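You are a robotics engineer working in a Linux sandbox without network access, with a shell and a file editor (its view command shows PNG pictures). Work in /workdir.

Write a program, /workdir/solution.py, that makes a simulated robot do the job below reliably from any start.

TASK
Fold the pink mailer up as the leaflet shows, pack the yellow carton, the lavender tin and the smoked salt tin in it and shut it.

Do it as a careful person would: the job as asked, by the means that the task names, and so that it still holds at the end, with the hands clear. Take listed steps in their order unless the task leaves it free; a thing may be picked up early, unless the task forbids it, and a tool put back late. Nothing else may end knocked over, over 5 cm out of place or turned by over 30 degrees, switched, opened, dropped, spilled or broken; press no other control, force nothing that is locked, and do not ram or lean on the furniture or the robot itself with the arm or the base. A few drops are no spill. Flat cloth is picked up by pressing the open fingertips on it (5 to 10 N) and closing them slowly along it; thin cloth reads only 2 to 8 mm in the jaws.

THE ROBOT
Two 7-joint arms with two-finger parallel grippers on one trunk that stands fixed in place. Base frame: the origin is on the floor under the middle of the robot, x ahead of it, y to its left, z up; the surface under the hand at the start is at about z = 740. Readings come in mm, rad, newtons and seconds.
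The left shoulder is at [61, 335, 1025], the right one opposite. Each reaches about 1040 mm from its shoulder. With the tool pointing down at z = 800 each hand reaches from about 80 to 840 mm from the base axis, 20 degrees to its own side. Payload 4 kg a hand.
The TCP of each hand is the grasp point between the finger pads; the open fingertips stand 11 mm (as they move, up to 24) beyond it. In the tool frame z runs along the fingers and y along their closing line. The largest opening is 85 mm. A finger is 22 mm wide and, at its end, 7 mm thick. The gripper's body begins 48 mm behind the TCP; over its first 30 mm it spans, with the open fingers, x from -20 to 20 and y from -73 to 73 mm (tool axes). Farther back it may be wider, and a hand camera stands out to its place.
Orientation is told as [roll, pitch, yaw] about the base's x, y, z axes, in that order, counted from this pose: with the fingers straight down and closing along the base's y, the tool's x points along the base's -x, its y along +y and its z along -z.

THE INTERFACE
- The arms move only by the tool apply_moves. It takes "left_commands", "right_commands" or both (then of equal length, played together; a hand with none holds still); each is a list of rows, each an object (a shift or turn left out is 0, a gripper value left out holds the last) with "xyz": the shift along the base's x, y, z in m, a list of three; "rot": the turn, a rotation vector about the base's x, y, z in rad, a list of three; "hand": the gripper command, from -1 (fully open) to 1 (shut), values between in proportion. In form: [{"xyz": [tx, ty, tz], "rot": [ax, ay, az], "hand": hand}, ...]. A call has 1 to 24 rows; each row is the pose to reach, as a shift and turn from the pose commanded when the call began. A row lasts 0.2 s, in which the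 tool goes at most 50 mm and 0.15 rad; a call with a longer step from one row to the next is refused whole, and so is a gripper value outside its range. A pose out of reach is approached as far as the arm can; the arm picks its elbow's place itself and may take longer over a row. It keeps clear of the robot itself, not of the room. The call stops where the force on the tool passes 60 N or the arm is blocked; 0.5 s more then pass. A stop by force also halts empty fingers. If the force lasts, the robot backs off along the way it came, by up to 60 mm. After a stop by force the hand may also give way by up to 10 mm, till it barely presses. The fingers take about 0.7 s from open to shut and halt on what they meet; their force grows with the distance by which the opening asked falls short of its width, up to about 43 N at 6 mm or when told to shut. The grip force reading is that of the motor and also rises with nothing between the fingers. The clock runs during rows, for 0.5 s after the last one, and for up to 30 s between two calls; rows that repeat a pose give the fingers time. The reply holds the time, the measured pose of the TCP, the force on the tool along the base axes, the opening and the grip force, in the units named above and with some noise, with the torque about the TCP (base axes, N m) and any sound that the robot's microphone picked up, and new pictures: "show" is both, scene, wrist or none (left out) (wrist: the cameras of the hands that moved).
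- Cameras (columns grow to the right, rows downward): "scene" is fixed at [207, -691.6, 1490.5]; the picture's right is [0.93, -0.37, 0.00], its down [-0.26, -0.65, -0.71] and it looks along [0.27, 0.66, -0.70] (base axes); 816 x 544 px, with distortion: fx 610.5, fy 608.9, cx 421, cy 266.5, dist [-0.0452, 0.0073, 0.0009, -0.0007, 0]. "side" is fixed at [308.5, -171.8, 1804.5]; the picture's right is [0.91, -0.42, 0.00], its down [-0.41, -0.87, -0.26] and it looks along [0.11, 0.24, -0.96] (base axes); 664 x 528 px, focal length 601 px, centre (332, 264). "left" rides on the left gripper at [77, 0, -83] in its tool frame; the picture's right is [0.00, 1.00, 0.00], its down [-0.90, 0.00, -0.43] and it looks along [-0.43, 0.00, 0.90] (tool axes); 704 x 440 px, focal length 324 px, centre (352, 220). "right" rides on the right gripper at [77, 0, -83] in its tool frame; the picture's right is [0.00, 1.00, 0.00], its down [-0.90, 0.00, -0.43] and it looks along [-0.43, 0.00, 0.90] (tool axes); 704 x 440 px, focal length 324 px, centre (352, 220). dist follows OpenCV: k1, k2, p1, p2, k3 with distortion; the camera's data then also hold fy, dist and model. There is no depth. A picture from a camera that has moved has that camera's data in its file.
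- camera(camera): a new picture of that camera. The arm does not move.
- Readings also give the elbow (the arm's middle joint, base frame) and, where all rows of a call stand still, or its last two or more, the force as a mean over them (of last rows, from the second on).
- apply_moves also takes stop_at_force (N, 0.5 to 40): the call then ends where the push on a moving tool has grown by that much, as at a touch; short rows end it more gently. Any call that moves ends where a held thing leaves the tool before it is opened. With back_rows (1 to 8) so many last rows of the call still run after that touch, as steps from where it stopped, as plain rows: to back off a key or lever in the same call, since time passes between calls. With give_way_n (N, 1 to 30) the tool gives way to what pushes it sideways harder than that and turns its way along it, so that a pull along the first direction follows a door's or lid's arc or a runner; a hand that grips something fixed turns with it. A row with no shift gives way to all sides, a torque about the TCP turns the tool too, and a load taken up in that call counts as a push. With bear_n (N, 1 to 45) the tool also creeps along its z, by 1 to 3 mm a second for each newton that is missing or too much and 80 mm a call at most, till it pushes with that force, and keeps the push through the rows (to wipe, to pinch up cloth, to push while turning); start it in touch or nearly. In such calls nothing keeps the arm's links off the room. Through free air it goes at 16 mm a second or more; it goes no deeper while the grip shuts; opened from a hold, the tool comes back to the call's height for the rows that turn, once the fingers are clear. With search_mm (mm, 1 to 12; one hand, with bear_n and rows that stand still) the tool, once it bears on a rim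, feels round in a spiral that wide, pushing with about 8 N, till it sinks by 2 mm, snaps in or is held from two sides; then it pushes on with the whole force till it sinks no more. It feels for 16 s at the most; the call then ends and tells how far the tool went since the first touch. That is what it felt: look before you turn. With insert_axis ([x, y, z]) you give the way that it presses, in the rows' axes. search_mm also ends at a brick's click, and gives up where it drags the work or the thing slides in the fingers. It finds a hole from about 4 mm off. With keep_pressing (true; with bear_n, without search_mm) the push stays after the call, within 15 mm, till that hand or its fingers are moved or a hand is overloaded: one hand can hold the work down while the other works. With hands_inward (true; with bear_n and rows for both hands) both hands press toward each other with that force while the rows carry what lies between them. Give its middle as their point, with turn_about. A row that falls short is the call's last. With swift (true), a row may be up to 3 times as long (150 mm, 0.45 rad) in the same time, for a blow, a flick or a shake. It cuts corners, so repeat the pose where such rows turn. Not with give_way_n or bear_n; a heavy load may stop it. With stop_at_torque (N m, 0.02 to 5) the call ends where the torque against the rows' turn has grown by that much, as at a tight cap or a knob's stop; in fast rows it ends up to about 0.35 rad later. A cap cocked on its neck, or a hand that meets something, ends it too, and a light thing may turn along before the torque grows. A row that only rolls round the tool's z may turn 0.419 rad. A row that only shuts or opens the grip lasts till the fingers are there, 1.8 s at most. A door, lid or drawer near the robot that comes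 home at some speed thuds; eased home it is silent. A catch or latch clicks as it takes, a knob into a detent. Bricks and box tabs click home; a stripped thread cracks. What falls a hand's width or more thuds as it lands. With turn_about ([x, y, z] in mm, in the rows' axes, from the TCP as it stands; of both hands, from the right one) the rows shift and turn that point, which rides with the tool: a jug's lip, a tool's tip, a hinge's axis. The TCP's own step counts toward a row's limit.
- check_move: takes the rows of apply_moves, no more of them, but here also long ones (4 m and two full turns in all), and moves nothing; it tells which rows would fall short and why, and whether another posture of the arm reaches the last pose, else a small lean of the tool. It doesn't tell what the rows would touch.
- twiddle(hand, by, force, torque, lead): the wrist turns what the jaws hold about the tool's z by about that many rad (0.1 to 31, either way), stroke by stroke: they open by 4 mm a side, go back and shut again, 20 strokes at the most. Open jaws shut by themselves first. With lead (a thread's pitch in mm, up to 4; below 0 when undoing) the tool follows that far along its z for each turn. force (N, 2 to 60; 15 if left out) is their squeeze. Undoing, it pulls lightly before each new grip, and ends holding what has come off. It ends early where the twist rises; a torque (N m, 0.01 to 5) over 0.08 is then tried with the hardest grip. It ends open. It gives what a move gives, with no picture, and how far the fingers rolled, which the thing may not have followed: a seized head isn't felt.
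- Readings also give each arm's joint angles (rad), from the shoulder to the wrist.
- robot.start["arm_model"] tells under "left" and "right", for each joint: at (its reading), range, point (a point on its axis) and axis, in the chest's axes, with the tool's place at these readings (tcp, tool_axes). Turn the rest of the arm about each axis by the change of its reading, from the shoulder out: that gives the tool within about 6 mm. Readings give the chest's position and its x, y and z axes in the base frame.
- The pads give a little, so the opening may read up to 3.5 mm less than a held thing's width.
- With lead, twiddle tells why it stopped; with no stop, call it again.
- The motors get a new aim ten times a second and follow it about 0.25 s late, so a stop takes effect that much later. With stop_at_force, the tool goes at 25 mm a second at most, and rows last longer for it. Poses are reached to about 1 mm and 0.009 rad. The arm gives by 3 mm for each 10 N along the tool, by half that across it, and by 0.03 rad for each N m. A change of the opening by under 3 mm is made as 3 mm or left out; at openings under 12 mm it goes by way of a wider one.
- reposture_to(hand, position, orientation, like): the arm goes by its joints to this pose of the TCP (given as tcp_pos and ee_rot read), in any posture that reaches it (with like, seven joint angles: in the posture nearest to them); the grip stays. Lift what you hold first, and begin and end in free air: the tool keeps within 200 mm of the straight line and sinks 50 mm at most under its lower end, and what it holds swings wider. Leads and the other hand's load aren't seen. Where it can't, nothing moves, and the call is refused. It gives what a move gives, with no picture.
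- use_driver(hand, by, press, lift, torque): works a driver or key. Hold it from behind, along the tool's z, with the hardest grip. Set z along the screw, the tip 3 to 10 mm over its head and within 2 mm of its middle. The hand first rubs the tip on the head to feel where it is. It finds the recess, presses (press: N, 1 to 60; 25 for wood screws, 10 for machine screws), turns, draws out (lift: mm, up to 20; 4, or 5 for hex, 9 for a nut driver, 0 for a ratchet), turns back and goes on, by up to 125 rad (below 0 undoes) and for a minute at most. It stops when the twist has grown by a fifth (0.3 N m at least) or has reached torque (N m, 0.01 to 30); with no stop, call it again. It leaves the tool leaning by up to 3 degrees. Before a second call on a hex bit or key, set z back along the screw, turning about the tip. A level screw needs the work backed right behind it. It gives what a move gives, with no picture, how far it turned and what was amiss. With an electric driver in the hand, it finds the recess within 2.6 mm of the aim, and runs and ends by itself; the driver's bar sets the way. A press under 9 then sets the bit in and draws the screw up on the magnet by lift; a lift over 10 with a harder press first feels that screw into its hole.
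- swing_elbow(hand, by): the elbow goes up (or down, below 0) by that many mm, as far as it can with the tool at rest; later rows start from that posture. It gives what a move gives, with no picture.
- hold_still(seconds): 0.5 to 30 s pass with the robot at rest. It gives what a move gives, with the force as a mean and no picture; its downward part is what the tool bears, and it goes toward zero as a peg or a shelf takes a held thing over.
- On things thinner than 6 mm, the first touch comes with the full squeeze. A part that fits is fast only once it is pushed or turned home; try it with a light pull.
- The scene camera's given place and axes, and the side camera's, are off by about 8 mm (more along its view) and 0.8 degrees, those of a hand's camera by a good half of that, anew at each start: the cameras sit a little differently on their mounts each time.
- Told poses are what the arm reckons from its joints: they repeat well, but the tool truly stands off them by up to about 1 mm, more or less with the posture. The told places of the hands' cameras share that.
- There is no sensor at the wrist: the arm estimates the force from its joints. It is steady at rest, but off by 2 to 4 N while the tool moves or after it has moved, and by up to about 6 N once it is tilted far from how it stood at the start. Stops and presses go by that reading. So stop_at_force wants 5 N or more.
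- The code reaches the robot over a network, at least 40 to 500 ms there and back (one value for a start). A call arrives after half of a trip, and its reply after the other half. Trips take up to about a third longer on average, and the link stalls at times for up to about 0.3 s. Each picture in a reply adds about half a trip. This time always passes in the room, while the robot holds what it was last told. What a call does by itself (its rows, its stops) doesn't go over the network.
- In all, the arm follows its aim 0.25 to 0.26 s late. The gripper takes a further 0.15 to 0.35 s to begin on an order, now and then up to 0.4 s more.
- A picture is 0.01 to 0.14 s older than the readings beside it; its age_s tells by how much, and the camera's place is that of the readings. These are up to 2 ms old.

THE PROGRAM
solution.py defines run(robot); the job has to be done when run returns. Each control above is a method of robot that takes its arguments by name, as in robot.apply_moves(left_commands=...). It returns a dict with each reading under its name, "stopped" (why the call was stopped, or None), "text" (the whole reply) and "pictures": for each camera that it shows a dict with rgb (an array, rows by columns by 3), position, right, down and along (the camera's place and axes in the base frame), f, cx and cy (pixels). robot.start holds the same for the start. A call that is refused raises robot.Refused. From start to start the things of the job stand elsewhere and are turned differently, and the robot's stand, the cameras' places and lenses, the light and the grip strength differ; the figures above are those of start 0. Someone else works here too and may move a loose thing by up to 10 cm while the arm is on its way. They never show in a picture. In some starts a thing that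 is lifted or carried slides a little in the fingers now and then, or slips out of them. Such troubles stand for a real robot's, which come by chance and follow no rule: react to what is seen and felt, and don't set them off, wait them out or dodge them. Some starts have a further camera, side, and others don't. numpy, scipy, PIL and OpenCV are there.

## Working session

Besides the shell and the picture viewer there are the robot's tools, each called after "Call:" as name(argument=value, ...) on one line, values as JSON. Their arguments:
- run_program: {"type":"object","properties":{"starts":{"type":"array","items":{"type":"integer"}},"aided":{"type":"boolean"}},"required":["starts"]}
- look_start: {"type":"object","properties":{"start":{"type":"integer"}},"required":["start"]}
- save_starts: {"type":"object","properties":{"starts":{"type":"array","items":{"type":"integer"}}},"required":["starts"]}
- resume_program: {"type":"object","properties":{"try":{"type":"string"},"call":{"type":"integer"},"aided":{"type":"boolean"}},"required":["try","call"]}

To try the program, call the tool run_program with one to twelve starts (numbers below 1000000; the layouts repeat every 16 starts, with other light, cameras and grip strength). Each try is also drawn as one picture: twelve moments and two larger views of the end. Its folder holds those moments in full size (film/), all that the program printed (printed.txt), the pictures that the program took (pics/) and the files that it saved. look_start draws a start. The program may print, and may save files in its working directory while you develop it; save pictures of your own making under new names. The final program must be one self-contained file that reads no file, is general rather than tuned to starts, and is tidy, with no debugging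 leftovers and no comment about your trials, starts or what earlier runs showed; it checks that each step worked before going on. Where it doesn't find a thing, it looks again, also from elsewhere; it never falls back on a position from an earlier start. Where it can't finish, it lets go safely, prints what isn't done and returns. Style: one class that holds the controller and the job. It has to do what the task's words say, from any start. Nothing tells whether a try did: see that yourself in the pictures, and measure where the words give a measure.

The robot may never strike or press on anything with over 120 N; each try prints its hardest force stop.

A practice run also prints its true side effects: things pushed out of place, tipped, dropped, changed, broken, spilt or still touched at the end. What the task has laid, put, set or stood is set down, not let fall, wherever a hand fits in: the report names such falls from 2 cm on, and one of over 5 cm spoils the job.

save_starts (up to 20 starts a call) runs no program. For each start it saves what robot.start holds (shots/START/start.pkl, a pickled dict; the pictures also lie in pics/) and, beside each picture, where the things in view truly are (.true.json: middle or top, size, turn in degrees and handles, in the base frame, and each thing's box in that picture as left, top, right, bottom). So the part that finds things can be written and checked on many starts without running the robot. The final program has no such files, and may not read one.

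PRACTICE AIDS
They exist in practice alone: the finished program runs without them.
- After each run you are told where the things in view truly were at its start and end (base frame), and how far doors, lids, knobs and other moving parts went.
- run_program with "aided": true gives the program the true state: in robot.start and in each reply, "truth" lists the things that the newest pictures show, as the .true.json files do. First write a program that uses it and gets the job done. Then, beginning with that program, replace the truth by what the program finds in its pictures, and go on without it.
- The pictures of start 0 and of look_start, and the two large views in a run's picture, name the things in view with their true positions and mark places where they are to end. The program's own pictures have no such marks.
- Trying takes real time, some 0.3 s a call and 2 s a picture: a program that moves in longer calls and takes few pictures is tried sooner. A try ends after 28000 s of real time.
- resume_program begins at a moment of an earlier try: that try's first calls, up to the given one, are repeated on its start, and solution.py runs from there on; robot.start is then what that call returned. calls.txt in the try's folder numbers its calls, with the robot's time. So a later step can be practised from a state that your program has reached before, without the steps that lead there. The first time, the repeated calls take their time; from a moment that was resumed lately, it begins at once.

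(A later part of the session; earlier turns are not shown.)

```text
truly, at the start (base frame, mm): pink mailer middle [403.0, 201.0, 741.0], turned -20.0 degrees; yellow carton middle [501.0, -37.0, 755.0], turned -104.0 degrees; pink mailer inside top [404.0, 205.0, 743.0], turned -20.0 degrees; lavender tin middle [657.0, -74.0, 756.0], turned -104.0 degrees; smoked salt tin middle [579.0, -55.0, 756.0], turned -104.0 degrees; orange prep tray middle [577.0, -55.0, 745.0], turned -104.0 degrees; pink mailer lid middle [461.0, 359.0, 741.0], turned to -0.0 degrees (shut 90.0, open 0.0); pink mailer tuck flap middle [488.0, 433.0, 741.0], turned to -0.0 degrees (shut 90.0, open 0.0); pink mailer right lid wing middle [554.0, 324.0, 741.0], turned to 0.0 degrees (shut 90.0, open 0.0); pink mailer right front ear middle [476.0, 86.0, 741.0], turned to -0.0 degrees (shut 90.0, open 0.0); pink mailer back wall middle [432.0, 281.0, 741.0], turned to -0.0 degrees (shut 90.0, open 0.0); pink mailer left lid wing middle [368.0, 393.0, 741.0], turned to 0.0 degrees (shut 90.0, open 0.0); pink mailer right back ear middle [533.0, 242.0, 741.0], turned to 0.0 degrees (shut 90.0, open 0.0); mailer leaflet middle [755.0, 308.0, 873.0], turned -99.0 degrees; pink mailer right inner wall middle [577.0, 137.0, 741.0], turned to 0.0 degrees (shut 90.0, open 0.0); pink mailer right wall top middle [546.0, 148.0, 741.0], turned to 0.0 degrees (shut 90.0, open 0.0)
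truly, at the end (base frame, mm): pink mailer middle [424.0, 234.0, 741.0], turned -90.0 degrees; yellow carton middle [400.0, 234.0, 754.0], turned -90.0 degrees; pink mailer inside top [428.0, 234.0, 743.0], turned -90.0 degrees; lavender tin middle [446.0, 279.0, 755.0], turned -102.0 degrees; smoked salt tin middle [447.0, 214.0, 755.0], turned -104.0 degrees; pink mailer right wall top middle [424.0, 148.0, 802.0], turned to 91.5 degrees (shut 90.0, open 0.0); pink mailer left wall top middle [423.0, 319.0, 802.0], turned to 93.5 degrees (shut 90.0, open 0.0); pink mailer right outer wall middle [424.0, 145.0, 772.0], turned to 89.6 degrees (shut 90.0, open 0.0); pink mailer left outer wall middle [423.0, 322.0, 772.0], turned to 89.6 degrees (shut 90.0, open 0.0); pink mailer right lid wing middle [425.0, 156.0, 778.0], turned to 89.0 degrees (shut 90.0, open 0.0); pink mailer left lid wing middle [424.0, 310.0, 778.0], turned to 90.9 degrees (shut 90.0, open 0.0); pink mailer right front ear middle [394.0, 148.0, 771.0], turned to 89.5 degrees (shut 90.0, open 0.0); pink mailer left front ear middle [393.0, 319.0, 771.0], turned to 89.5 degrees (shut 90.0, open 0.0); pink mailer right inner wall middle [424.0, 152.0, 772.0], turned to 87.8 degrees (shut 90.0, open 0.0); pink mailer left inner wall middle [423.0, 315.0, 772.0], turned to 85.8 degrees (shut 90.0, open 0.0); pink mailer right back ear middle [454.0, 149.0, 770.0], turned to 89.5 degrees (shut 90.0, open 0.0)
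truly, parts that move: pink mailer lid turns from 90 (shut) to 0 (open) degrees: -0 at the start, -2.5 to 91.3 on the way, 91.3 at the end; pink mailer tuck flap turns from 90 (shut) to 0 (open) degrees: -0 at the start, -0 to 125 on the way, 88.3 at the end; pink mailer right lid wing turns from 90 (shut) to 0 (open) degrees: 0 at the start, -0.1 to 164.2 on the way, 89 at the end; pink mailer right front ear turns from 90 (shut) to 0 (open) degrees: -0 at the start, -68.1 to 159.6 on the way, 89.5 at the end; pink mailer back wall turns from 90 (shut) to 0 (open) degrees: -0 at the start, -0.1 to 163.8 on the way, 91.2 at the end; pink mailer left lid wing turns from 90 (shut) to 0 (open) degrees: 0 at the start, 0 to 164.6 on the way, 90.9 at the end; pink mailer right back ear turns from 90 (shut) to 0 (open) degrees: 0 at the start, -78.8 to 169.8 on the way, 89.5 at the end; pink mailer right inner wall turns from 90 (shut) to 0 (open) degrees: 0 at the start, 0 to 110.2 on the way, 87.8 at the end
The mailer is folded, packed and shut.

start 213: the program ran to its end; ended at 541 s after 266 calls; force stops 0; side effects: none; picture: runs/089_start213/film.png
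truly, at the start (base frame, mm): pink mailer middle [449.0, 219.0, 741.0], turned -42.0 degrees; yellow carton middle [498.0, -324.0, 755.0], turned 8.0 degrees; pink mailer inside top [452.0, 222.0, 743.0], turned -42.0 degrees; lavender tin middle [477.0, -166.0, 756.0], turned 8.0 degrees; smoked salt tin middle [488.0, -245.0, 756.0], turned 8.0 degrees; orange prep tray middle [488.0, -247.0, 745.0], turned 8.0 degrees; pink mailer right outer wall middle [539.0, 141.0, 741.0], turned to -0.0 degrees (shut 90.0, open 0.0); pink mailer right wall top middle [564.0, 118.0, 741.0], turned to 0.0 degrees (shut 90.0, open 0.0); pink mailer right back ear middle [586.0, 210.0, 741.0], turned to 0.0 degrees (shut 90.0, open 0.0); pink mailer right front ear middle [476.0, 85.0, 741.0], turned to -0.0 degrees (shut 90.0, open 0.0); pink mailer right inner wall middle [589.0, 96.0, 741.0], turned to 0.0 degrees (shut 90.0, open 0.0); pink mailer back wall middle [506.0, 283.0, 741.0], turned to -0.0 degrees (shut 90.0, open 0.0); pink mailer front wall middle [394.0, 156.0, 741.0], turned to 0.0 degrees (shut 90.0, open 0.0); mailer leaflet middle [770.0, 213.0, 873.0], turned -106.0 degrees; pink mailer right lid wing middle [635.0, 279.0, 741.0], turned to 0.0 degrees (shut 90.0, open 0.0); pink mailer lid middle [560.0, 345.0, 741.0], turned to -0.0 degrees (shut 90.0, open 0.0)
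truly, at the end (base frame, mm): pink mailer middle [423.0, 230.0, 741.0], turned -89.0 degrees; yellow carton middle [398.0, 230.0, 754.0], turned 90.0 degrees; pink mailer inside top [427.0, 230.0, 743.0], turned -89.0 degrees; lavender tin middle [445.0, 275.0, 755.0], turned 18.0 degrees; smoked salt tin middle [444.0, 210.0, 755.0], turned 9.0 degrees; pink mailer left wall top middle [422.0, 315.0, 802.0], turned to 93.1 degrees (shut 90.0, open 0.0); pink mailer right wall top middle [424.0, 145.0, 803.0], turned to 90.0 degrees (shut 90.0, open 0.0); pink mailer left outer wall middle [422.0, 319.0, 772.0], turned to 89.6 degrees (shut 90.0, open 0.0); pink mailer right outer wall middle [424.0, 142.0, 772.0], turned to 89.5 degrees (shut 90.0, open 0.0); pink mailer left lid wing middle [423.0, 308.0, 778.0], turned to 89.0 degrees (shut 90.0, open 0.0); pink mailer right lid wing middle [425.0, 153.0, 778.0], turned to 89.0 degrees (shut 90.0, open 0.0); pink mailer left front ear middle [391.0, 315.0, 771.0], turned to 89.5 degrees (shut 90.0, open 0.0); pink mailer left inner wall middle [422.0, 312.0, 772.0], turned to 86.3 degrees (shut 90.0, open 0.0); pink mailer right inner wall middle [424.0, 149.0, 773.0], turned to 89.3 degrees (shut 90.0, open 0.0); pink mailer left back ear middle [451.0, 316.0, 770.0], turned to 89.5 degrees (shut 90.0, open 0.0); pink mailer right back ear middle [453.0, 145.0, 770.0], turned to 89.5 degrees (shut 90.0, open 0.0)
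truly, parts that move: pink mailer right outer wall turns from 90 (shut) to 0 (open) degrees: -0 at the start, -0 to 90.5 on the way, 89.5 at the end; pink mailer right wall top turns from 90 (shut) to 0 (open) degrees: 0 at the start, -0.6 to 98.8 on the way, 90 at the end; pink mailer right back ear turns from 90 (shut) to 0 (open) degrees: 0 at the start, -78.8 to 172 on the way, 89.5 at the end; pink mailer right front ear turns from 90 (shut) to 0 (open) degrees: -0 at the start, -67 to 155 on the way, 89.5 at the end; pink mailer right inner wall turns from 90 (shut) to 0 (open) degrees: 0 at the start, 0 to 109 on the way, 89.3 at the end; pink mailer back wall turns from 90 (shut) to 0 (open) degrees: -0 at the start, -0.1 to 163.8 on the way, 91.2 at the end; pink mailer front wall turns from 90 (shut) to 0 (open) degrees: 0 at the start, 0 to 159.4 on the way, 89.2 at the end; pink mailer right lid wing turns from 90 (shut) to 0 (open) degrees: 0 at the start, 0 to 166.6 on the way, 89 at the end
The mailer is folded, packed and shut.

start 214: the program ran to its end; ended at 500 s after 266 calls; force stops 0; side effects: none; picture: runs/089_start214/film.png
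truly, at the start (base frame, mm): pink mailer middle [464.0, 229.0, 741.0], turned -73.0 degrees; yellow carton middle [673.0, 49.0, 755.0], turned -174.0 degrees; pink mailer inside top [468.0, 231.0, 743.0], turned -73.0 degrees; lavender tin middle [690.0, -110.0, 756.0], turned -174.0 degrees; smoked salt tin middle [682.0, -30.0, 756.0], turned -174.0 degrees; pink mailer left outer wall middle [429.0, 343.0, 741.0], turned to -0.0 degrees (shut 90.0, open 0.0); pink mailer back wall middle [545.0, 254.0, 741.0], turned to -0.0 degrees (shut 90.0, open 0.0); pink mailer left back ear middle [512.0, 358.0, 741.0], turned to 0.0 degrees (shut 90.0, open 0.0); pink mailer left wall top middle [420.0, 376.0, 741.0], turned to 0.0 degrees (shut 90.0, open 0.0); pink mailer front wall middle [383.0, 205.0, 741.0], turned to 0.0 degrees (shut 90.0, open 0.0); pink mailer left front ear middle [353.0, 309.0, 741.0], turned to -0.0 degrees (shut 90.0, open 0.0); pink mailer left inner wall middle [410.0, 408.0, 741.0], turned to 0.0 degrees (shut 90.0, open 0.0); pink mailer left lid wing middle [596.0, 373.0, 741.0], turned to 0.0 degrees (shut 90.0, open 0.0); pink mailer lid middle [624.0, 278.0, 741.0], turned to -0.0 degrees (shut 90.0, open 0.0); pink mailer right outer wall middle [498.0, 116.0, 741.0], turned to -0.0 degrees (shut 90.0, open 0.0); pink mailer right back ear middle [575.0, 149.0, 741.0], turned to 0.0 degrees (shut 90.0, open 0.0)
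truly, at the end (base frame, mm): pink mailer middle [425.0, 256.0, 741.0], turned -90.0 degrees; yellow carton middle [400.0, 255.0, 754.0], turned -90.0 degrees; pink mailer inside top [429.0, 256.0, 743.0], turned -90.0 degrees; lavender tin middle [447.0, 299.0, 755.0], turned -172.0 degrees; smoked salt tin middle [448.0, 235.0, 755.0], turned -173.0 degrees; pink mailer right wall top middle [425.0, 171.0, 803.0], turned to 90.2 degrees (shut 90.0, open 0.0); pink mailer left wall top middle [425.0, 341.0, 802.0], turned to 92.8 degrees (shut 90.0, open 0.0); pink mailer right outer wall middle [425.0, 167.0, 772.0], turned to 89.5 degrees (shut 90.0, open 0.0); pink mailer right lid wing middle [426.0, 179.0, 778.0], turned to 89.0 degrees (shut 90.0, open 0.0); pink mailer left outer wall middle [425.0, 345.0, 772.0], turned to 89.6 degrees (shut 90.0, open 0.0); pink mailer left lid wing middle [426.0, 333.0, 778.0], turned to 89.0 degrees (shut 90.0, open 0.0); pink mailer right front ear middle [395.0, 171.0, 771.0], turned to 89.5 degrees (shut 90.0, open 0.0); pink mailer right inner wall middle [425.0, 175.0, 773.0], turned to 89.2 degrees (shut 90.0, open 0.0); pink mailer left front ear middle [395.0, 341.0, 771.0], turned to 89.5 degrees (shut 90.0, open 0.0); pink mailer left inner wall middle [425.0, 337.0, 772.0], turned to 86.5 degrees (shut 90.0, open 0.0); pink mailer right back ear middle [455.0, 171.0, 770.0], turned to 89.5 degrees (shut 90.0, open 0.0)
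truly, parts that move: pink mailer left outer wall turns from 90 (shut) to 0 (open) degrees: -0 at the start, -0 to 90.4 on the way, 89.6 at the end; pink mailer back wall turns from 90 (shut) to 0 (open) degrees: -0 at the start, -0.1 to 163.7 on the way, 91.2 at the end; pink mailer left back ear turns from 90 (shut) to 0 (open) degrees: 0 at the start, -78.8 to 155.7 on the way, 89.5 at the end; pink mailer left wall top turns from 90 (shut) to 0 (open) degrees: 0 at the start, -0.6 to 99.2 on the way, 92.8 at the end; pink mailer front wall turns from 90 (shut) to 0 (open) degrees: 0 at the start, 0 to 158.2 on the way, 89.2 at the end; pink mailer left front ear turns from 90 (shut) to 0 (open) degrees: -0 at the start, -62.8 to 160.8 on the way, 89.5 at the end; pink mailer left inner wall turns from 90 (shut) to 0 (open) degrees: 0 at the start, 0 to 110 on the way, 86.5 at the end; pink mailer left lid wing turns from 90 (shut) to 0 (open) degrees: 0 at the start, 0 to 165 on the way, 89 at the end
The mailer is folded, packed and shut.

start 215: the program ran to its end; ended at 505 s after 218 calls; force stops 0; side effects: none; picture: runs/089_start215/film.png
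truly, at the start (base frame, mm): pink mailer middle [497.0, 164.0, 741.0], turned -91.0 degrees; yellow carton middle [622.0, -260.0, 755.0], turned -68.0 degrees; pink mailer inside top [501.0, 163.0, 743.0], turned -91.0 degrees; lavender tin middle [771.0, -200.0, 756.0], turned -68.0 degrees; smoked salt tin middle [697.0, -230.0, 756.0], turned -68.0 degrees; pink mailer back wall middle [582.0, 162.0, 741.0], turned to -0.0 degrees (shut 90.0, open 0.0); pink mailer left outer wall middle [500.0, 282.0, 741.0], turned to -0.0 degrees (shut 90.0, open 0.0); pink mailer front wall middle [413.0, 165.0, 741.0], turned to 0.0 degrees (shut 90.0, open 0.0); pink mailer left back ear middle [583.0, 270.0, 741.0], turned to 0.0 degrees (shut 90.0, open 0.0); pink mailer left front ear middle [416.0, 274.0, 741.0], turned to -0.0 degrees (shut 90.0, open 0.0); pink mailer left wall top middle [500.0, 316.0, 741.0], turned to 0.0 degrees (shut 90.0, open 0.0); pink mailer right outer wall middle [495.0, 45.0, 741.0], turned to -0.0 degrees (shut 90.0, open 0.0); pink mailer left inner wall middle [501.0, 350.0, 741.0], turned to 0.0 degrees (shut 90.0, open 0.0); pink mailer right back ear middle [578.0, 53.0, 741.0], turned to 0.0 degrees (shut 90.0, open 0.0); pink mailer lid middle [665.0, 160.0, 741.0], turned to -0.0 degrees (shut 90.0, open 0.0); pink mailer right front ear middle [412.0, 57.0, 741.0], turned to -0.0 degrees (shut 90.0, open 0.0)
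truly, at the end (base frame, mm): pink mailer middle [454.0, 231.0, 741.0], turned -90.0 degrees; yellow carton middle [427.0, 232.0, 754.0], turned 90.0 degrees; pink mailer inside top [458.0, 231.0, 743.0], turned -90.0 degrees; lavender tin middle [477.0, 104.0, 752.0], turned -68.0 degrees; smoked salt tin middle [697.0, -230.0, 756.0], turned -68.0 degrees; pink mailer left lid wing middle [508.0, 331.0, 855.0], turned to 0.6 degrees (shut 90.0, open 0.0); pink mailer right lid wing middle [509.0, 132.0, 855.0], turned to 0.1 degrees (shut 90.0, open 0.0); pink mailer tuck flap middle [508.0, 231.0, 934.0], turned to 0.9 degrees (shut 90.0, open 0.0); pink mailer left wall top middle [454.0, 316.0, 802.0], turned to 93.0 degrees (shut 90.0, open 0.0); pink mailer right wall top middle [454.0, 146.0, 802.0], turned to 91.8 degrees (shut 90.0, open 0.0); pink mailer lid middle [508.0, 231.0, 855.0], turned to 0.7 degrees (shut 90.0, open 0.0); pink mailer left outer wall middle [454.0, 320.0, 772.0], turned to 89.6 degrees (shut 90.0, open 0.0); pink mailer right outer wall middle [454.0, 143.0, 772.0], turned to 89.5 degrees (shut 90.0, open 0.0); pink mailer left inner wall middle [454.0, 312.0, 772.0], turned to 86.3 degrees (shut 90.0, open 0.0); pink mailer left front ear middle [424.0, 316.0, 771.0], turned to 89.5 degrees (shut 90.0, open 0.0); pink mailer right inner wall middle [454.0, 150.0, 772.0], turned to 87.5 degrees (shut 90.0, open 0.0)
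truly, parts that move: pink mailer back wall turns from 90 (shut) to 0 (open) degrees: -0 at the start, -0 to 163.6 on the way, 89.3 at the end; pink mailer left outer wall turns from 90 (shut) to 0 (open) degrees: -0 at the start, -0.1 to 90.4 on the way, 89.6 at the end; pink mailer front wall turns from 90 (shut) to 0 (open) degrees: 0 at the start, 0 to 156.8 on the way, 90.1 at the end; pink mailer left back ear turns from 90 (shut) to 0 (open) degrees: 0 at the start, -78.8 to 157.8 on the way, 89.5 at the end; pink mailer left front ear turns from 90 (shut) to 0 (open) degrees: -0 at the start, -58.2 to 157.5 on the way, 89.5 at the end; pink mailer left wall top turns from 90 (shut) to 0 (open) degrees: 0 at the start, -0.6 to 99.2 on the way, 93 at the end; pink mailer right outer wall turns from 90 (shut) to 0 (open) degrees: -0 at the start, -0 to 90.5 on the way, 89.5 at the end; pink mailer left inner wall turns from 90 (shut) to 0 (open) degrees: 0 at the start, 0 to 109 on the way, 86.3 at the end
packing the lavender tin: stopped in row 6 (right hand): the held thing left the tool; the commanded pose is now the measured one
Not done: packing it, shutting it (the lavender tin was not found).
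```

```bash
cd /workdir && sed -n 1,480p solution.py
```

```text
"""Fold the pink mailer, pack the yellow carton and the two tins in it and shut it.

Lengths are in mm, angles in degrees.  Fingertip places are told in the mailer's frame: the origin is
on the table under the middle of its floor, X runs to the right along the front wall, Y toward the
back wall and the lid, Z up.  The mailer is followed with a model of hinged panels that is fitted to
the pictures of the hand cameras.
"""
import re
from contextlib import suppress

import cv2
import numpy as np
from scipy.spatial.transform import Rotation

TABLE = 740.0
BOARD = 3.0
EX, EY, EZ = np.eye(3)
TOOL_DOWN = np.diag([-1.0, 1.0, -1.0])
SIDES = {'left': -1, 'right': 1}
OTHER = {'left': 'right', 'right': 'left'}
SHOULDER = {hand: np.array([60.0, -330.0 * s, 1025.0]) for hand, s in SIDES.items()}
POSE = ('x', 'y', 'yaw')
ITEMS = ('yellow carton', 'lavender tin', 'smoked salt tin')
EAR_FOLDED = 72.0
# How far a hand camera may sit off its mount (shift, turn) and the hand off its told place (shift).
MOUNT = {(hand, k): spread for hand in SIDES for k, spread in enumerate([5] * 3 + [0.5] * 3 + [0.6] * 3)}


def unit(v):
    v = np.asarray(v, float)
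    return v / np.linalg.norm(v)


def turn(axis, angle):
    """Rotation matrix about a unit axis."""
    return cv2.Rodrigues(np.asarray(axis, float) * np.radians(angle))[0]


def polar(angle):
    return np.array([np.cos(np.radians(angle)), np.sin(np.radians(angle))])


def wrap(angle, period=360.0):
    return (angle + period / 2) % period - period / 2


def tip_length(opening):
    """How far the fingertips stand beyond the TCP at this opening."""
    return np.sqrt(57.5 ** 2 - (opening / 2 - 5.7) ** 2) - 33.4


def lean(toward, angle, camera):
    """Tool axes with the wrist leaning toward one level direction and the camera facing another."""
    z = -np.array([*(unit(toward) * polar(angle)[1]), polar(angle)[0]])
    x = np.array([*camera, 0.0])
    x = unit(x - z * (x @ z))
    return np.column_stack([x, np.cross(z, x), z])


def upright(camera):
    """Tool axes with the fingers straight down and the camera facing a level direction."""
    return lean((1, 0), 0, camera)


def split_axes(axes, side):
    """Tool axes as a tilt (two values) and a heading of the camera that stays within the wrist's travel."""
    across = np.cross(-EZ, axes[:, 2])
    tilt = across * np.arctan2(np.linalg.norm(across), -axes[2, 2]) / max(np.linalg.norm(across), 1e-9)
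    camera = cv2.Rodrigues(-tilt)[0] @ axes[:, 0]
    heading = np.degrees(np.arctan2(camera[1], camera[0]))
    return np.array([*np.degrees(tilt[:2]), wrap(heading - 45 * side) + 45 * side])


def join_axes(angles):
    return cv2.Rodrigues(np.radians([*angles[:2], 0]))[0] @ turn(EZ, angles[2] + 180) @ TOOL_DOWN


def side_point(side, outer, top, inner, along):
    """A point on the outside of an inner side wall, this far from its fold, at these three fold angles."""
    x, z = ((88, 1.5) + 61 * polar(outer) + 6.5 * polar(outer + top) + along * polar(outer + top + inner)
            + 1.5 * polar(outer + top + inner - 90))
    return np.array([side * x, 0, z])


def lid_point(lid, along, tuck=0.0, down=0.0):
    """Y and Z of a point on the outside of the lid or, with tuck and down, of its tuck flap."""
    return (54, 62.5) + along * polar(90 + lid) + down * polar(90 + lid + tuck) + 1.5 * polar(lid + tuck)


def blank_panels():
    """The flat blank: name -> (parent, point on the hinge, hinge axis, convex outline)."""
    panels = {
        'floor': (None, (0, 0), (1, 0), [(-88, -54), (88, -54), (88, 54), (-88, 54)]),
        'front': ('floor', (0, -54), (-1, 0), [(-85, -115), (85, -115), (85, -54), (-85, -54)]),
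        'back': ('floor', (0, 54), (1, 0), [(-85, 54), (85, 54), (85, 115), (-85, 115)]),
        'lid': ('back', (0, 115), (1, 0), [(-77.5, 115), (77.5, 115), (77.5, 219.5), (-77.5, 219.5)]),
        'tuck': ('lid', (0, 219.5), (1, 0), [(-72.5, 219.5), (72.5, 219.5), (72.5, 258), (66.3, 268.6), (55.5, 274.5),
                                             (-55.5, 274.5), (-66.3, 268.6), (-72.5, 258)])}
    for side, s in SIDES.items():
        for name, parent, outline in (
                ('front ear', 'front', [(85, -113), (109.5, -112), (135, -97), (135, -57.5), (85, -57.5)]),
                ('back ear', 'back', [(85, 57.5), (135, 57.5), (135, 97), (109.5, 112), (85, 113)]),
                ('outer', 'floor', [(88, -55.5), (149.2, -55.5), (149.2, 55.5), (88, 55.5)]),
                ('top', side + ' outer', [(149.2, -51.3), (156, -51.3), (156, 51.3), (149.2, 51.3)]),
                ('inner', side + ' top', [(156, -51.3), (215.5, -48.7), (215.5, 48.7), (156, 51.3)]),
                ('wing', 'lid', [(77.5, 117), (90, 120), (101, 126.7), (111.3, 137), (121.5, 150), (129.3, 162),
                                 (129.3, 195.3), (77.5, 213.3)])):
            panels[side + ' ' + name] = (parent, (s * outline[0][0], 0), (0, -s),
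                                         [(s * x, y) for x, y in outline][::s])
    return {name: (parent, np.array([*point, BOARD / 2]), np.array([*axis, 0.0]), np.array(outline, float))
            for name, (parent, point, axis, outline) in panels.items()}


PANELS = blank_panels()
FOLDS = tuple(PANELS)[1:]


def panel_shapes():
    """Per panel its corners, its bounding planes and which of these are pink (faces and folds, but not
    cut edges); and points along all edges as rows of panel index, place and direction."""
    corners = np.zeros((len(PANELS), 16, 3))
    planes = np.zeros((len(PANELS), 10, 4), np.float32)
    pink = np.ones((len(PANELS), 10), bool)
    samples = []
    for i, (name, (_, _, _, outline)) in enumerate(PANELS.items()):
        hinges = [(point[:2], axis[:2]) for child, (parent, point, axis, _) in PANELS.items()
                  if parent and name in (child, parent)]
        corners[i] = [(*outline[k % len(outline)], z) for k in range(8) for z in (0, BOARD)]
        planes[i] = (0, 0, -1, 0)
        planes[i, 9] = (0, 0, 1, BOARD)
        for k, (a, b) in enumerate(zip(outline, np.roll(outline, -1, 0))):
            along = unit(b - a)
            normal = np.array([along[1], -along[0]])
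            planes[i, k] = (*normal, 0, normal @ a)
            pink[i, k] = any(abs(normal @ axis) < 0.01 and abs(normal @ (a - point)) < 1 for point, axis in hinges)
            count = int(np.linalg.norm(b - a) / 7) + 1
            samples += [(i, *(a + (b - a) * (j + 0.5) / count), z, *along, 0)
                        for j in range(count) for z in (0, BOARD)]
    return corners, planes, pink, np.array(samples)


CORNERS, PLANES, PLANE_IS_PINK, EDGE_POINTS = panel_shapes()


def panel_frames(model):
    """Rotations and shifts that take the panels from the flat blank to their places in the base frame."""
    frames = {'floor': (turn(EZ, model['yaw']), np.array([model['x'], model['y'], TABLE]))}
    for name in FOLDS:
        parent, point, axis, _ = PANELS[name]
        rot, shift = frames[parent]
        fold = turn(axis, model[name])
        frames[name] = rot @ fold, shift + rot @ (point - fold @ point)
    return np.array([f[0] for f in frames.values()]), np.array([f[1] for f in frames.values()])


def panel_corners(model):
    rots, shifts = panel_frames(model)
    return CORNERS @ rots.transpose(0, 2, 1) + shifts[:, None]


def cast_rays(origin, rays, frames):
    """Where each ray first meets the mailer, in ray lengths, and whether it is pink there."""
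    rots, shifts = frames
    normals = PLANES[..., :3] @ rots.transpose(0, 2, 1)
    room = (PLANES[..., 3] - np.einsum('pkj,pj->pk', normals, origin - shifts)).astype(np.float32)
    slope = normals.astype(np.float32) @ rays.T.astype(np.float32) + np.float32(1e-9)
    reach = room[..., None] / slope
    entry = np.where(slope < 0, reach, -np.inf)
    first = entry.max(1)
    first[(first <= 0) | (first > np.where(slope > 0, reach, np.inf).min(1))] = np.inf
    panel, ray = first.argmin(0), np.arange(len(rays))
    depth = first[panel, ray]
    return depth, np.isfinite(depth) & PLANE_IS_PINK[panel, entry[panel, :, ray].argmax(1)]


def clip_convex(points, heights):
    """Points that span the part of a convex body above a plane, from its points' heights over that plane."""
    above = heights > 0
    share = heights[above, None] / (heights[above, None] - heights[~above])
    cuts = points[above, None] + share[..., None] * (points[~above] - points[above, None])
    return np.vstack([points[above], cuts.reshape(-1, 3)])


def rectangle(length, width):
    return np.array([(-1, -1), (1, -1), (1, 1), (-1, 1)]) * (length / 2, width / 2)


CIRCLE = np.array([polar(a) for a in range(0, 360, 10)])
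# Per thing: outlines from above, height, period of its yaw, ranges of log(red / green) and log(blue / green).
THINGS = {
    'blank': ([panel[3] for panel in PANELS.values()], BOARD, 360, (0.16, 1.2), (-0.3, 0.2)),
    'tray': ([rectangle(150, 260)], 8, 180, (0.4, 1.3), (-1.6, -0.33)),
    'yellow carton': ([rectangle(80, 36)], 22, 180, (-0.03, 0.33), (-3.0, -0.55)),
    'lavender tin': ([CIRCLE * 23.5], 25, 1, (0.22, 1.2), (0.2, 2.0)),
    'smoked salt tin': ([CIRCLE * 23.5], 25, 1, (-2.0, -0.09), (-1.0, 0.1))}


class MailerJob:
    """Arm control, vision and the steps of the job."""

    def __init__(self, robot):
        self.robot = robot
        self.reply = robot.start
        self.room_cameras = [name for name in robot.start['pictures'] if name not in SIDES]
        self.model = dict.fromkeys(POSE + FOLDS + tuple(MOUNT), 0.0)
        self.loose = set()      # folds that are free to spring, and so are measured at each look
        self.locked = set()     # side walls that have clicked home
        self.load = None        # the item in the right hand, with the waypoint at which it was gripped
        self.slipped = set()    # items that have fallen from the fingers
        self.tray = None        # place and yaw
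        self.items = {}         # name -> last known place and yaw
        self.span = None        # x range of the table that the flat blank has shown to be free
        self.clicks = 0         # heard since the work on the present side wall began
        self.aim = {}           # hand -> commanded TCP, tool axes and opening
        for hand in SIDES:
            self.aim[hand] = (*self.tool_pose(hand), min(self.reply[hand + '_opening'], 85.0))

    # ---------------------------------------------------------------- vision

    def picture(self, name):
        self.take(self.robot.camera(camera=name))
        return self.make_view(name, self.reply['pictures'][name])

    def room_pictures(self):
        return [self.picture(name) for name in self.room_cameras]

    def make_view(self, name, picture):
        """A picture with its white-balanced colours, how pink each pixel is and what the arms hide."""
        smooth = cv2.GaussianBlur(np.float32(picture['rgb']), (0, 0), 0.7)
        logs = np.log(smooth + 12)
        red, blue = logs[..., 0] - logs[..., 1], logs[..., 2] - logs[..., 1]
        grey = (abs(red) < 0.16) & (abs(blue) < 0.16) & (logs[..., 1] > 4.6)
        if grey.mean() > 0.03:
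            red, blue = red - np.median(red[grey]), blue - np.median(blue[grey])
        pink = np.clip((red + 0.6 * np.minimum(blue, 0)) / 0.28, 0, 1)
        pink *= np.clip((blue + 0.42) / 0.12, 0, 1) * np.clip((0.3 - blue) / 0.12, 0, 1)
        view = dict(name=name, smooth=smooth, red=red, blue=blue, pink=pink,
                    position=np.array(picture['position'], float),
                    axes=np.array([picture['right'], picture['down'], picture['along']], float),
                    focal=picture['f'], centre=np.array([picture['cx'], picture['cy']], float))
        hidden = np.zeros(pink.shape, np.uint8)
        position, axes = self.camera_pose(view, self.model)
        for part in self.arm_parts():
            shown = clip_convex(part, (part - position) @ axes[2] - 25)
            if len(shown):
                cv2.fillConvexPoly(hidden, cv2.convexHull(self.project(view, shown, self.model).astype(np.int32)), 1)
        view['hidden'] = cv2.dilate(hidden & (pink < 0.6), np.ones((7, 7))).astype(bool)
        vote = np.where(view['hidden'], 0, np.clip(4 * pink - 2, -1, 1)).astype(np.float32)
        view['votes'] = cv2.resize(vote, None, fx=0.25, fy=0.25, interpolation=cv2.INTER_AREA)
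        return view

    def arm_parts(self):
        """Convex bodies, as points, that cover the grippers and the arms."""
        ball = np.array([(*(np.cos(b) * polar(a)), np.sin(b)) for a in range(0, 360, 45) for b in (-1.1, 0, 1.1)])
        parts = []
        for hand in SIDES:
            tcp, axes = self.tool_pose(hand)
            half = self.reply[hand + '_opening'] / 2
            tip = tip_length(2 * half) + 2
            pieces = [[(40, 96, -24, 24, -122, -84)], [(30, 75, -45, 45, -182, -134)], [(-58, 0, -20, 20, -126, -84)],
                      [(-22, 22, -64, 64, -85, -48)]]
            for s in (-1, 1):
                pieces += [[(-13, 13, s * (half - 2), s * (half + 15), tip - 44, tip)],
                           [(-20, 20, s * (half - 2), s * (half + 30), tip - 52, tip - 40),
                            (-20, 20, s * 10, s * (64 + half / 4), -70, -55)]]
            parts += [tcp + np.array([(x, y, z) for box in piece for x in box[:2] for y in box[2:4] for z in box[4:]])
                      @ axes.T for piece in pieces]
            joints = tcp - 120 * axes[:, 2], tcp - 310 * axes[:, 2], self.reply[hand + '_elbow'], SHOULDER[hand]
            radii = (42, 56, 60, 62)
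            parts += [np.vstack([ball * radii[k] + joints[k], ball * radii[k + 1] + joints[k + 1]]) for k in range(3)]
        return parts

    @staticmethod
    def camera_pose(view, model):
        """A camera's place and axes, set right by what the model knows of its mount."""
        if view['name'] not in SIDES:
            return view['position'], view['axes']
        mount = np.array([model[view['name'], k] for k in range(9)])
        return (view['position'] + mount[:3] @ view['axes'] + mount[6:],
                cv2.Rodrigues(np.radians(mount[3:6]))[0] @ view['axes'])

    def project(self, view, points, model):
        position, axes = self.camera_pose(view, model)
        p = (points - position) @ axes.T
        return view['centre'] + view['focal'] * p[..., :2] / np.maximum(p[..., 2:], 10.0)

    def rays(self, view, pixels, model):
        """The camera's place, and rays through the pixels that are 1 long in the line of sight."""
        position, axes = self.camera_pose(view, model)
        flat = (np.atleast_2d(pixels) - view['centre']) / view['focal']
        return position, flat @ axes[:2] + axes[2]

    def sample(self, view, image, points):
        """An image's values where a two-dimensional array of points shows in it; 0 outside."""
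        return cv2.remap(np.float32(image), np.float32(self.project(view, points, self.model)), None, cv2.INTER_LINEAR)

    def overlap(self, views, model):
        """How much more pink than not pink the model's silhouette covers."""
        corners, total = panel_corners(model), 0.0
        for view in views:
            mask = np.zeros(view['votes'].shape, np.uint8)
            for panel in (self.project(view, corners, model) - 1.5) * 4:
                cv2.fillConvexPoly(mask, cv2.convexHull(panel.astype(np.int32)), 1, cv2.LINE_8, 4)
            total += view['votes'][mask > 0].sum()
        return total

    def match_silhouette(self, views, model, steps, rounds=4):
        """Pattern search for the best overlap; steps holds the first step of each free value."""
        best = self.overlap(views, model)
        for scale in 0.5 ** np.arange(rounds):
            for _ in range(12):
                before = best
                for key, step in steps.items():
                    for change in (step * scale, -step * scale):
                        trial = {**model, key: model[key] + change}
                        score = self.overlap(views, trial)
                        if score > best + 1:
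                            model, best = trial, score
                            break
                if best == before:
                    break
        return model, best

    def find_edges(self, view, model, radius):
        """Edge points of the model that should show as a step from pink to not pink, each with the step
        found near it: rows of EDGE_POINTS, pixels found, outward normals, strengths and shifts."""
        frames = panel_frames(model)
        index = EDGE_POINTS[:, 0].astype(int)
        points = np.einsum('nij,nj->ni', frames[0][index], EDGE_POINTS[:, 1:4]) + frames[1][index]
        pixels = self.project(view, points, model)
        along = self.project(view, points + np.einsum('nij,nj->ni', frames[0][index], EDGE_POINTS[:, 4:]), model)
        along -= pixels
        position, axes = self.camera_pose(view, model)
        depth = (points - position) @ axes[2]
        size = np.array(view['pink'].shape[::-1])
        rows = np.flatnonzero((depth > 40) & (pixels > 5).all(1) & (pixels < size - 6).all(1))
        rows = rows[~view['hidden'][tuple(pixels[rows].round().astype(int).T[::-1])]]
        rows = rows[cast_rays(*self.rays(view, pixels[rows], model), frames)[0] > depth[rows] - 0.5]
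        along = along[rows] / np.maximum(np.linalg.norm(along[rows], axis=1, keepdims=True), 1e-6)
        normals = along[:, ::-1] * (1, -1)
        ahead, behind = (cast_rays(*self.rays(view, pixels[rows] + s * normals, model), frames)[1] for s in (2, -2))
        step = ahead != behind
        rows, along, normals = rows[step], along[step], (normals * np.where(behind, 1, -1)[:, None])[step]
        if not len(rows):
            return rows, along, normals, np.zeros(0), np.zeros(0)
        offsets = np.arange(-radius - 3.0, radius + 4.0)
        grid = pixels[rows, None] + offsets[:, None] * normals[:, None]
        profile = sum(cv2.remap(view['pink'], np.float32(grid + s * along[:, None]), None, cv2.INTER_LINEAR,
                                borderMode=cv2.BORDER_REPLICATE) for s in (-2, 0, 2)) / 3
        fall = (profile[:, :-4] + profile[:, 1:-3] - profile[:, 3:-1] - profile[:, 4:]) / 2
        peak = (fall * np.exp(-(offsets[2:-2] / radius) ** 2 / 2))[:, 1:-1].argmax(1) + 1
        left, strength, right = (fall[np.arange(len(rows)), peak + k] for k in (-1, 0, 1))
        shift = offsets[peak + 2] + np.clip((right - left) / np.maximum(4 * strength - 2 * (left + right), 1e-3), -1, 1)
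        return rows, pixels[rows] + shift[:, None] * normals, normals, strength, shift

    def edge_support(self, views, model, radius=4):
        """Which panel each expected edge point belongs to, and how well it was found (0 to 1)."""
        found = [self.find_edges(view, model, radius) for view in views]
        rows, strength, shift = (np.concatenate([f[k] for f in found]) for k in (0, 3, 4))
        return EDGE_POINTS[rows, 0], np.clip(strength / 0.35, 0, 1) * np.exp(-(shift / radius) ** 2)

    def match_edges(self, views, model, spread, radii=(12, 8, 5, 3, 3)):
        """Robust fit of the model to the edges; spread tells how far each free value may be off."""
        keys = list(spread)
        start = np.array([model[key] for key in keys])
        weight = 1 / np.array([spread[key] for key in keys], float)
        for radius in radii:
            found = [self.find_edges(view, model, radius) for view in views]

            def misfit(trial):
                rots, shifts = panel_frames(trial)
                errors = []
                for view, (rows, pixels, normals, _, _) in zip(views, found):
                    index = EDGE_POINTS[rows, 0].astype(int)
                    points = np.einsum('nij,nj->ni', rots[index], EDGE_POINTS[rows, 1:4]) + shifts[index]
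                    errors.append(((self.project(view, points, trial) - pixels) * normals).sum(1))
                return np.concatenate(errors)

            error = misfit(model)
            slopes = np.column_stack([(misfit({**model, key: model[key] + 0.05}) - error) / 0.05 for key in keys])
            trust = np.clip((np.concatenate([f[3] for f in found]) - 0.15) / 0.3, 0, 1) / 4
            now = np.array([model[key] for key in keys])
            change = np.zeros(len(keys))
            for width in np.array([1, 0.6, 0.4, 0.3, 0.3]) * radius:
                weighted = slopes.T * trust / (1 + ((error + slopes @ change) / width) ** 2) ** 2
                change = -np.linalg.solve(weighted @ slopes + np.diag(weight ** 2),
                                          weighted @ error + weight ** 2 * (now - start))
            model = {**model, **dict(zip(keys, now + change))}
        return model

    def scan_fold(self, views, model, name, low, high):
        """The angle of one fold, within a range, that suits the edges and the silhouette best."""
        def score(angle):
            trial = {**model, name: angle}
            return (self.edge_support(views, trial, 6)[1] - 0.45).sum() + self.overlap(views, trial) / 40
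        swing = abs(panel_corners({**model, name: model[name] + 1}) - panel_corners(model)).max()
        step = min(6 / swing, 7)
        best = max(np.arange(low, high + step / 2, step), key=score)
        return {**model, name: max(best + np.array([-1, 0, 1]) * step / 3, key=score)}

    def colour_mask(self, view, name):
        """Where a thing's colour shows; the gaps that labels and glare leave in a convex thing are filled."""
        red, blue = THINGS[name][3:]
        mask = (red[0] < view['red']) & (view['red'] < red[1]) & (blue[0] < view['blue']) & (view['blue'] < blue[1])
        mask = cv2.morphologyEx(np.uint8(mask), cv2.MORPH_CLOSE, np.ones((3, 3)))
        if 'carton' in name:
            # The edge of the green tin against the orange tray blurs into yellow.
            mask[cv2.dilate(self.colour_mask(view, 'smoked salt tin'), np.ones((7, 7))) > 0] = 0
        if name != 'blank':
            for contour in cv2.findContours(mask, cv2.RETR_EXTERNAL, cv2.CHAIN_APPROX_SIMPLE)[0]:
                cv2.fillConvexPoly(mask, cv2.convexHull(contour), 1)
        return mask

    def rough_place(self, views, name, near=None):
        """Place and yaw at which a thing's colour fills its outline best, seen from above, on the whole table
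        or near a place; None if nowhere."""
        outlines, height, period = THINGS[name][:3]
        cell = 4.0
        low, high = ((60, -700), (1000, 760)) if near is None else (near[:2] - 220, near[:2] + 220)
        x, y = np.meshgrid(np.arange(low[0], high[0], cell), np.arange(low[1], high[1], cell))
        level = np.dstack([x, y, np.full_like(x, TABLE + min(height, 21))])
        votes, seen = 0, 1e-3
        for view in views:
            weight = self.sample(view, ~view['hidden'], level) * (3 if view['name'] in SIDES else 1)
            votes = votes + weight * (2.5 * self.sample(view, self.colour_mask(view, name), level) - 0.5)
            seen = seen + weight
        votes = np.clip(votes / seen, -0.5, 1)
        half = int(max(np.linalg.norm(outline, axis=1).max() for outline in outlines) / cell) + 7
        best, best_score = None, 0.45
        for yaw in range(0, period, 5):
            inside = np.zeros((2 * half + 1, 2 * half + 1), np.float32)
            for outline in outlines:
                corners = outline @ turn(EZ, yaw)[:2, :2].T / cell + half
                cv2.fillConvexPoly(inside, np.int32(corners.round()), 1)
            around = cv2.dilate(inside, np.ones((11, 11))) - cv2.dilate(inside, np.ones((3, 3)))
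            scores = cv2.filter2D(votes, -1, inside / inside.sum() - around / around.sum(),
                                  borderType=cv2.BORDER_CONSTANT)
            at = np.unravel_index(scores.argmax(), scores.shape)
            if scores[at] > best_score:
                best, best_score = np.array([x[at], y[at], wrap(yaw)]), scores[at]
        return best

    def trace_top(self, view, name, rough):
        """Exact place and yaw of an item from the rim of its top face, and the share of the rim that shows."""
        top, mask = self.ground(rough) + THINGS[name][1], self.colour_mask(view, name)

        def rim(shape):
            """Points and normals of the rim; shape is the carton's yaw, or the radius of a tin or its label."""
            if 'tin' in name:
                return CIRCLE * shape, CIRCLE
            points = [((x, 18 * s), (0, s)) for x in range(-36, 37, 8) for s in (-1, 1)]
            points += [((40 * s, y), (s, 0)) for y in range(-14, 15, 4) for s in (-1, 1)]
            return (np.array(points) @ turn(EZ, shape)[:2, :2].T).transpose(1, 0, 2)

        place, shape = rough[:2], 21.5 if 'tin' in name else rough[2]
        for step, count, gap in ((2.0, 8, 2.0), (0.8, 3, 1.2), (0.25, 3, 1.0)):
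            steps = np.arange(-count, count + 1) * step
            places = place + np.array([(x, y) for x in steps for y in steps])
            trials = []
            for trial in np.unique(np.clip(shape + steps / 2, 19, 23.5)) if 'tin' in name else shape + steps * 2:
                points, normals = rim(trial)
                inner, outer = (np.insert(places[:, None] + points + s * normals, 2, top, axis=2) for s in (-gap, gap))
                change = self.sample(view, view['smooth'], inner) - self.sample(view, view['smooth'], outer)
                shown = self.sample(view, ~view['hidden'], outer) > 0.99
                contrast = np.sqrt(np.linalg.norm(change, axis=2)) * shown
                scores = (contrast * (1 + 2 * self.sample(view, mask, inner))).mean(1)
                k = scores.argmax()
                trials.append((scores[k], trial, places[k], (contrast[k] > 4).mean()))
            _, shape, place, clear = max(trials, key=lambda t: t[0])
        return np.array([*place, shape]), clear

    def tin_stance(self, views, name):
        """The place of a tin and the way that its label faces (up, down or level) that suit the views best."""
        tints = [view['blue'] if 'lavender' in name else -view['red'] for view in views]
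        votes = [np.sign(tint - 0.14) * ~view['hidden'] for view, tint in zip(views, tints)]

        def score(stance):
            place, facing = stance
            middle = np.array([*place, self.ground(place) + 23.5 - 11 * abs(facing[2])])
            rim, total = CIRCLE @ np.linalg.svd([facing])[2][1:], 0.0
```

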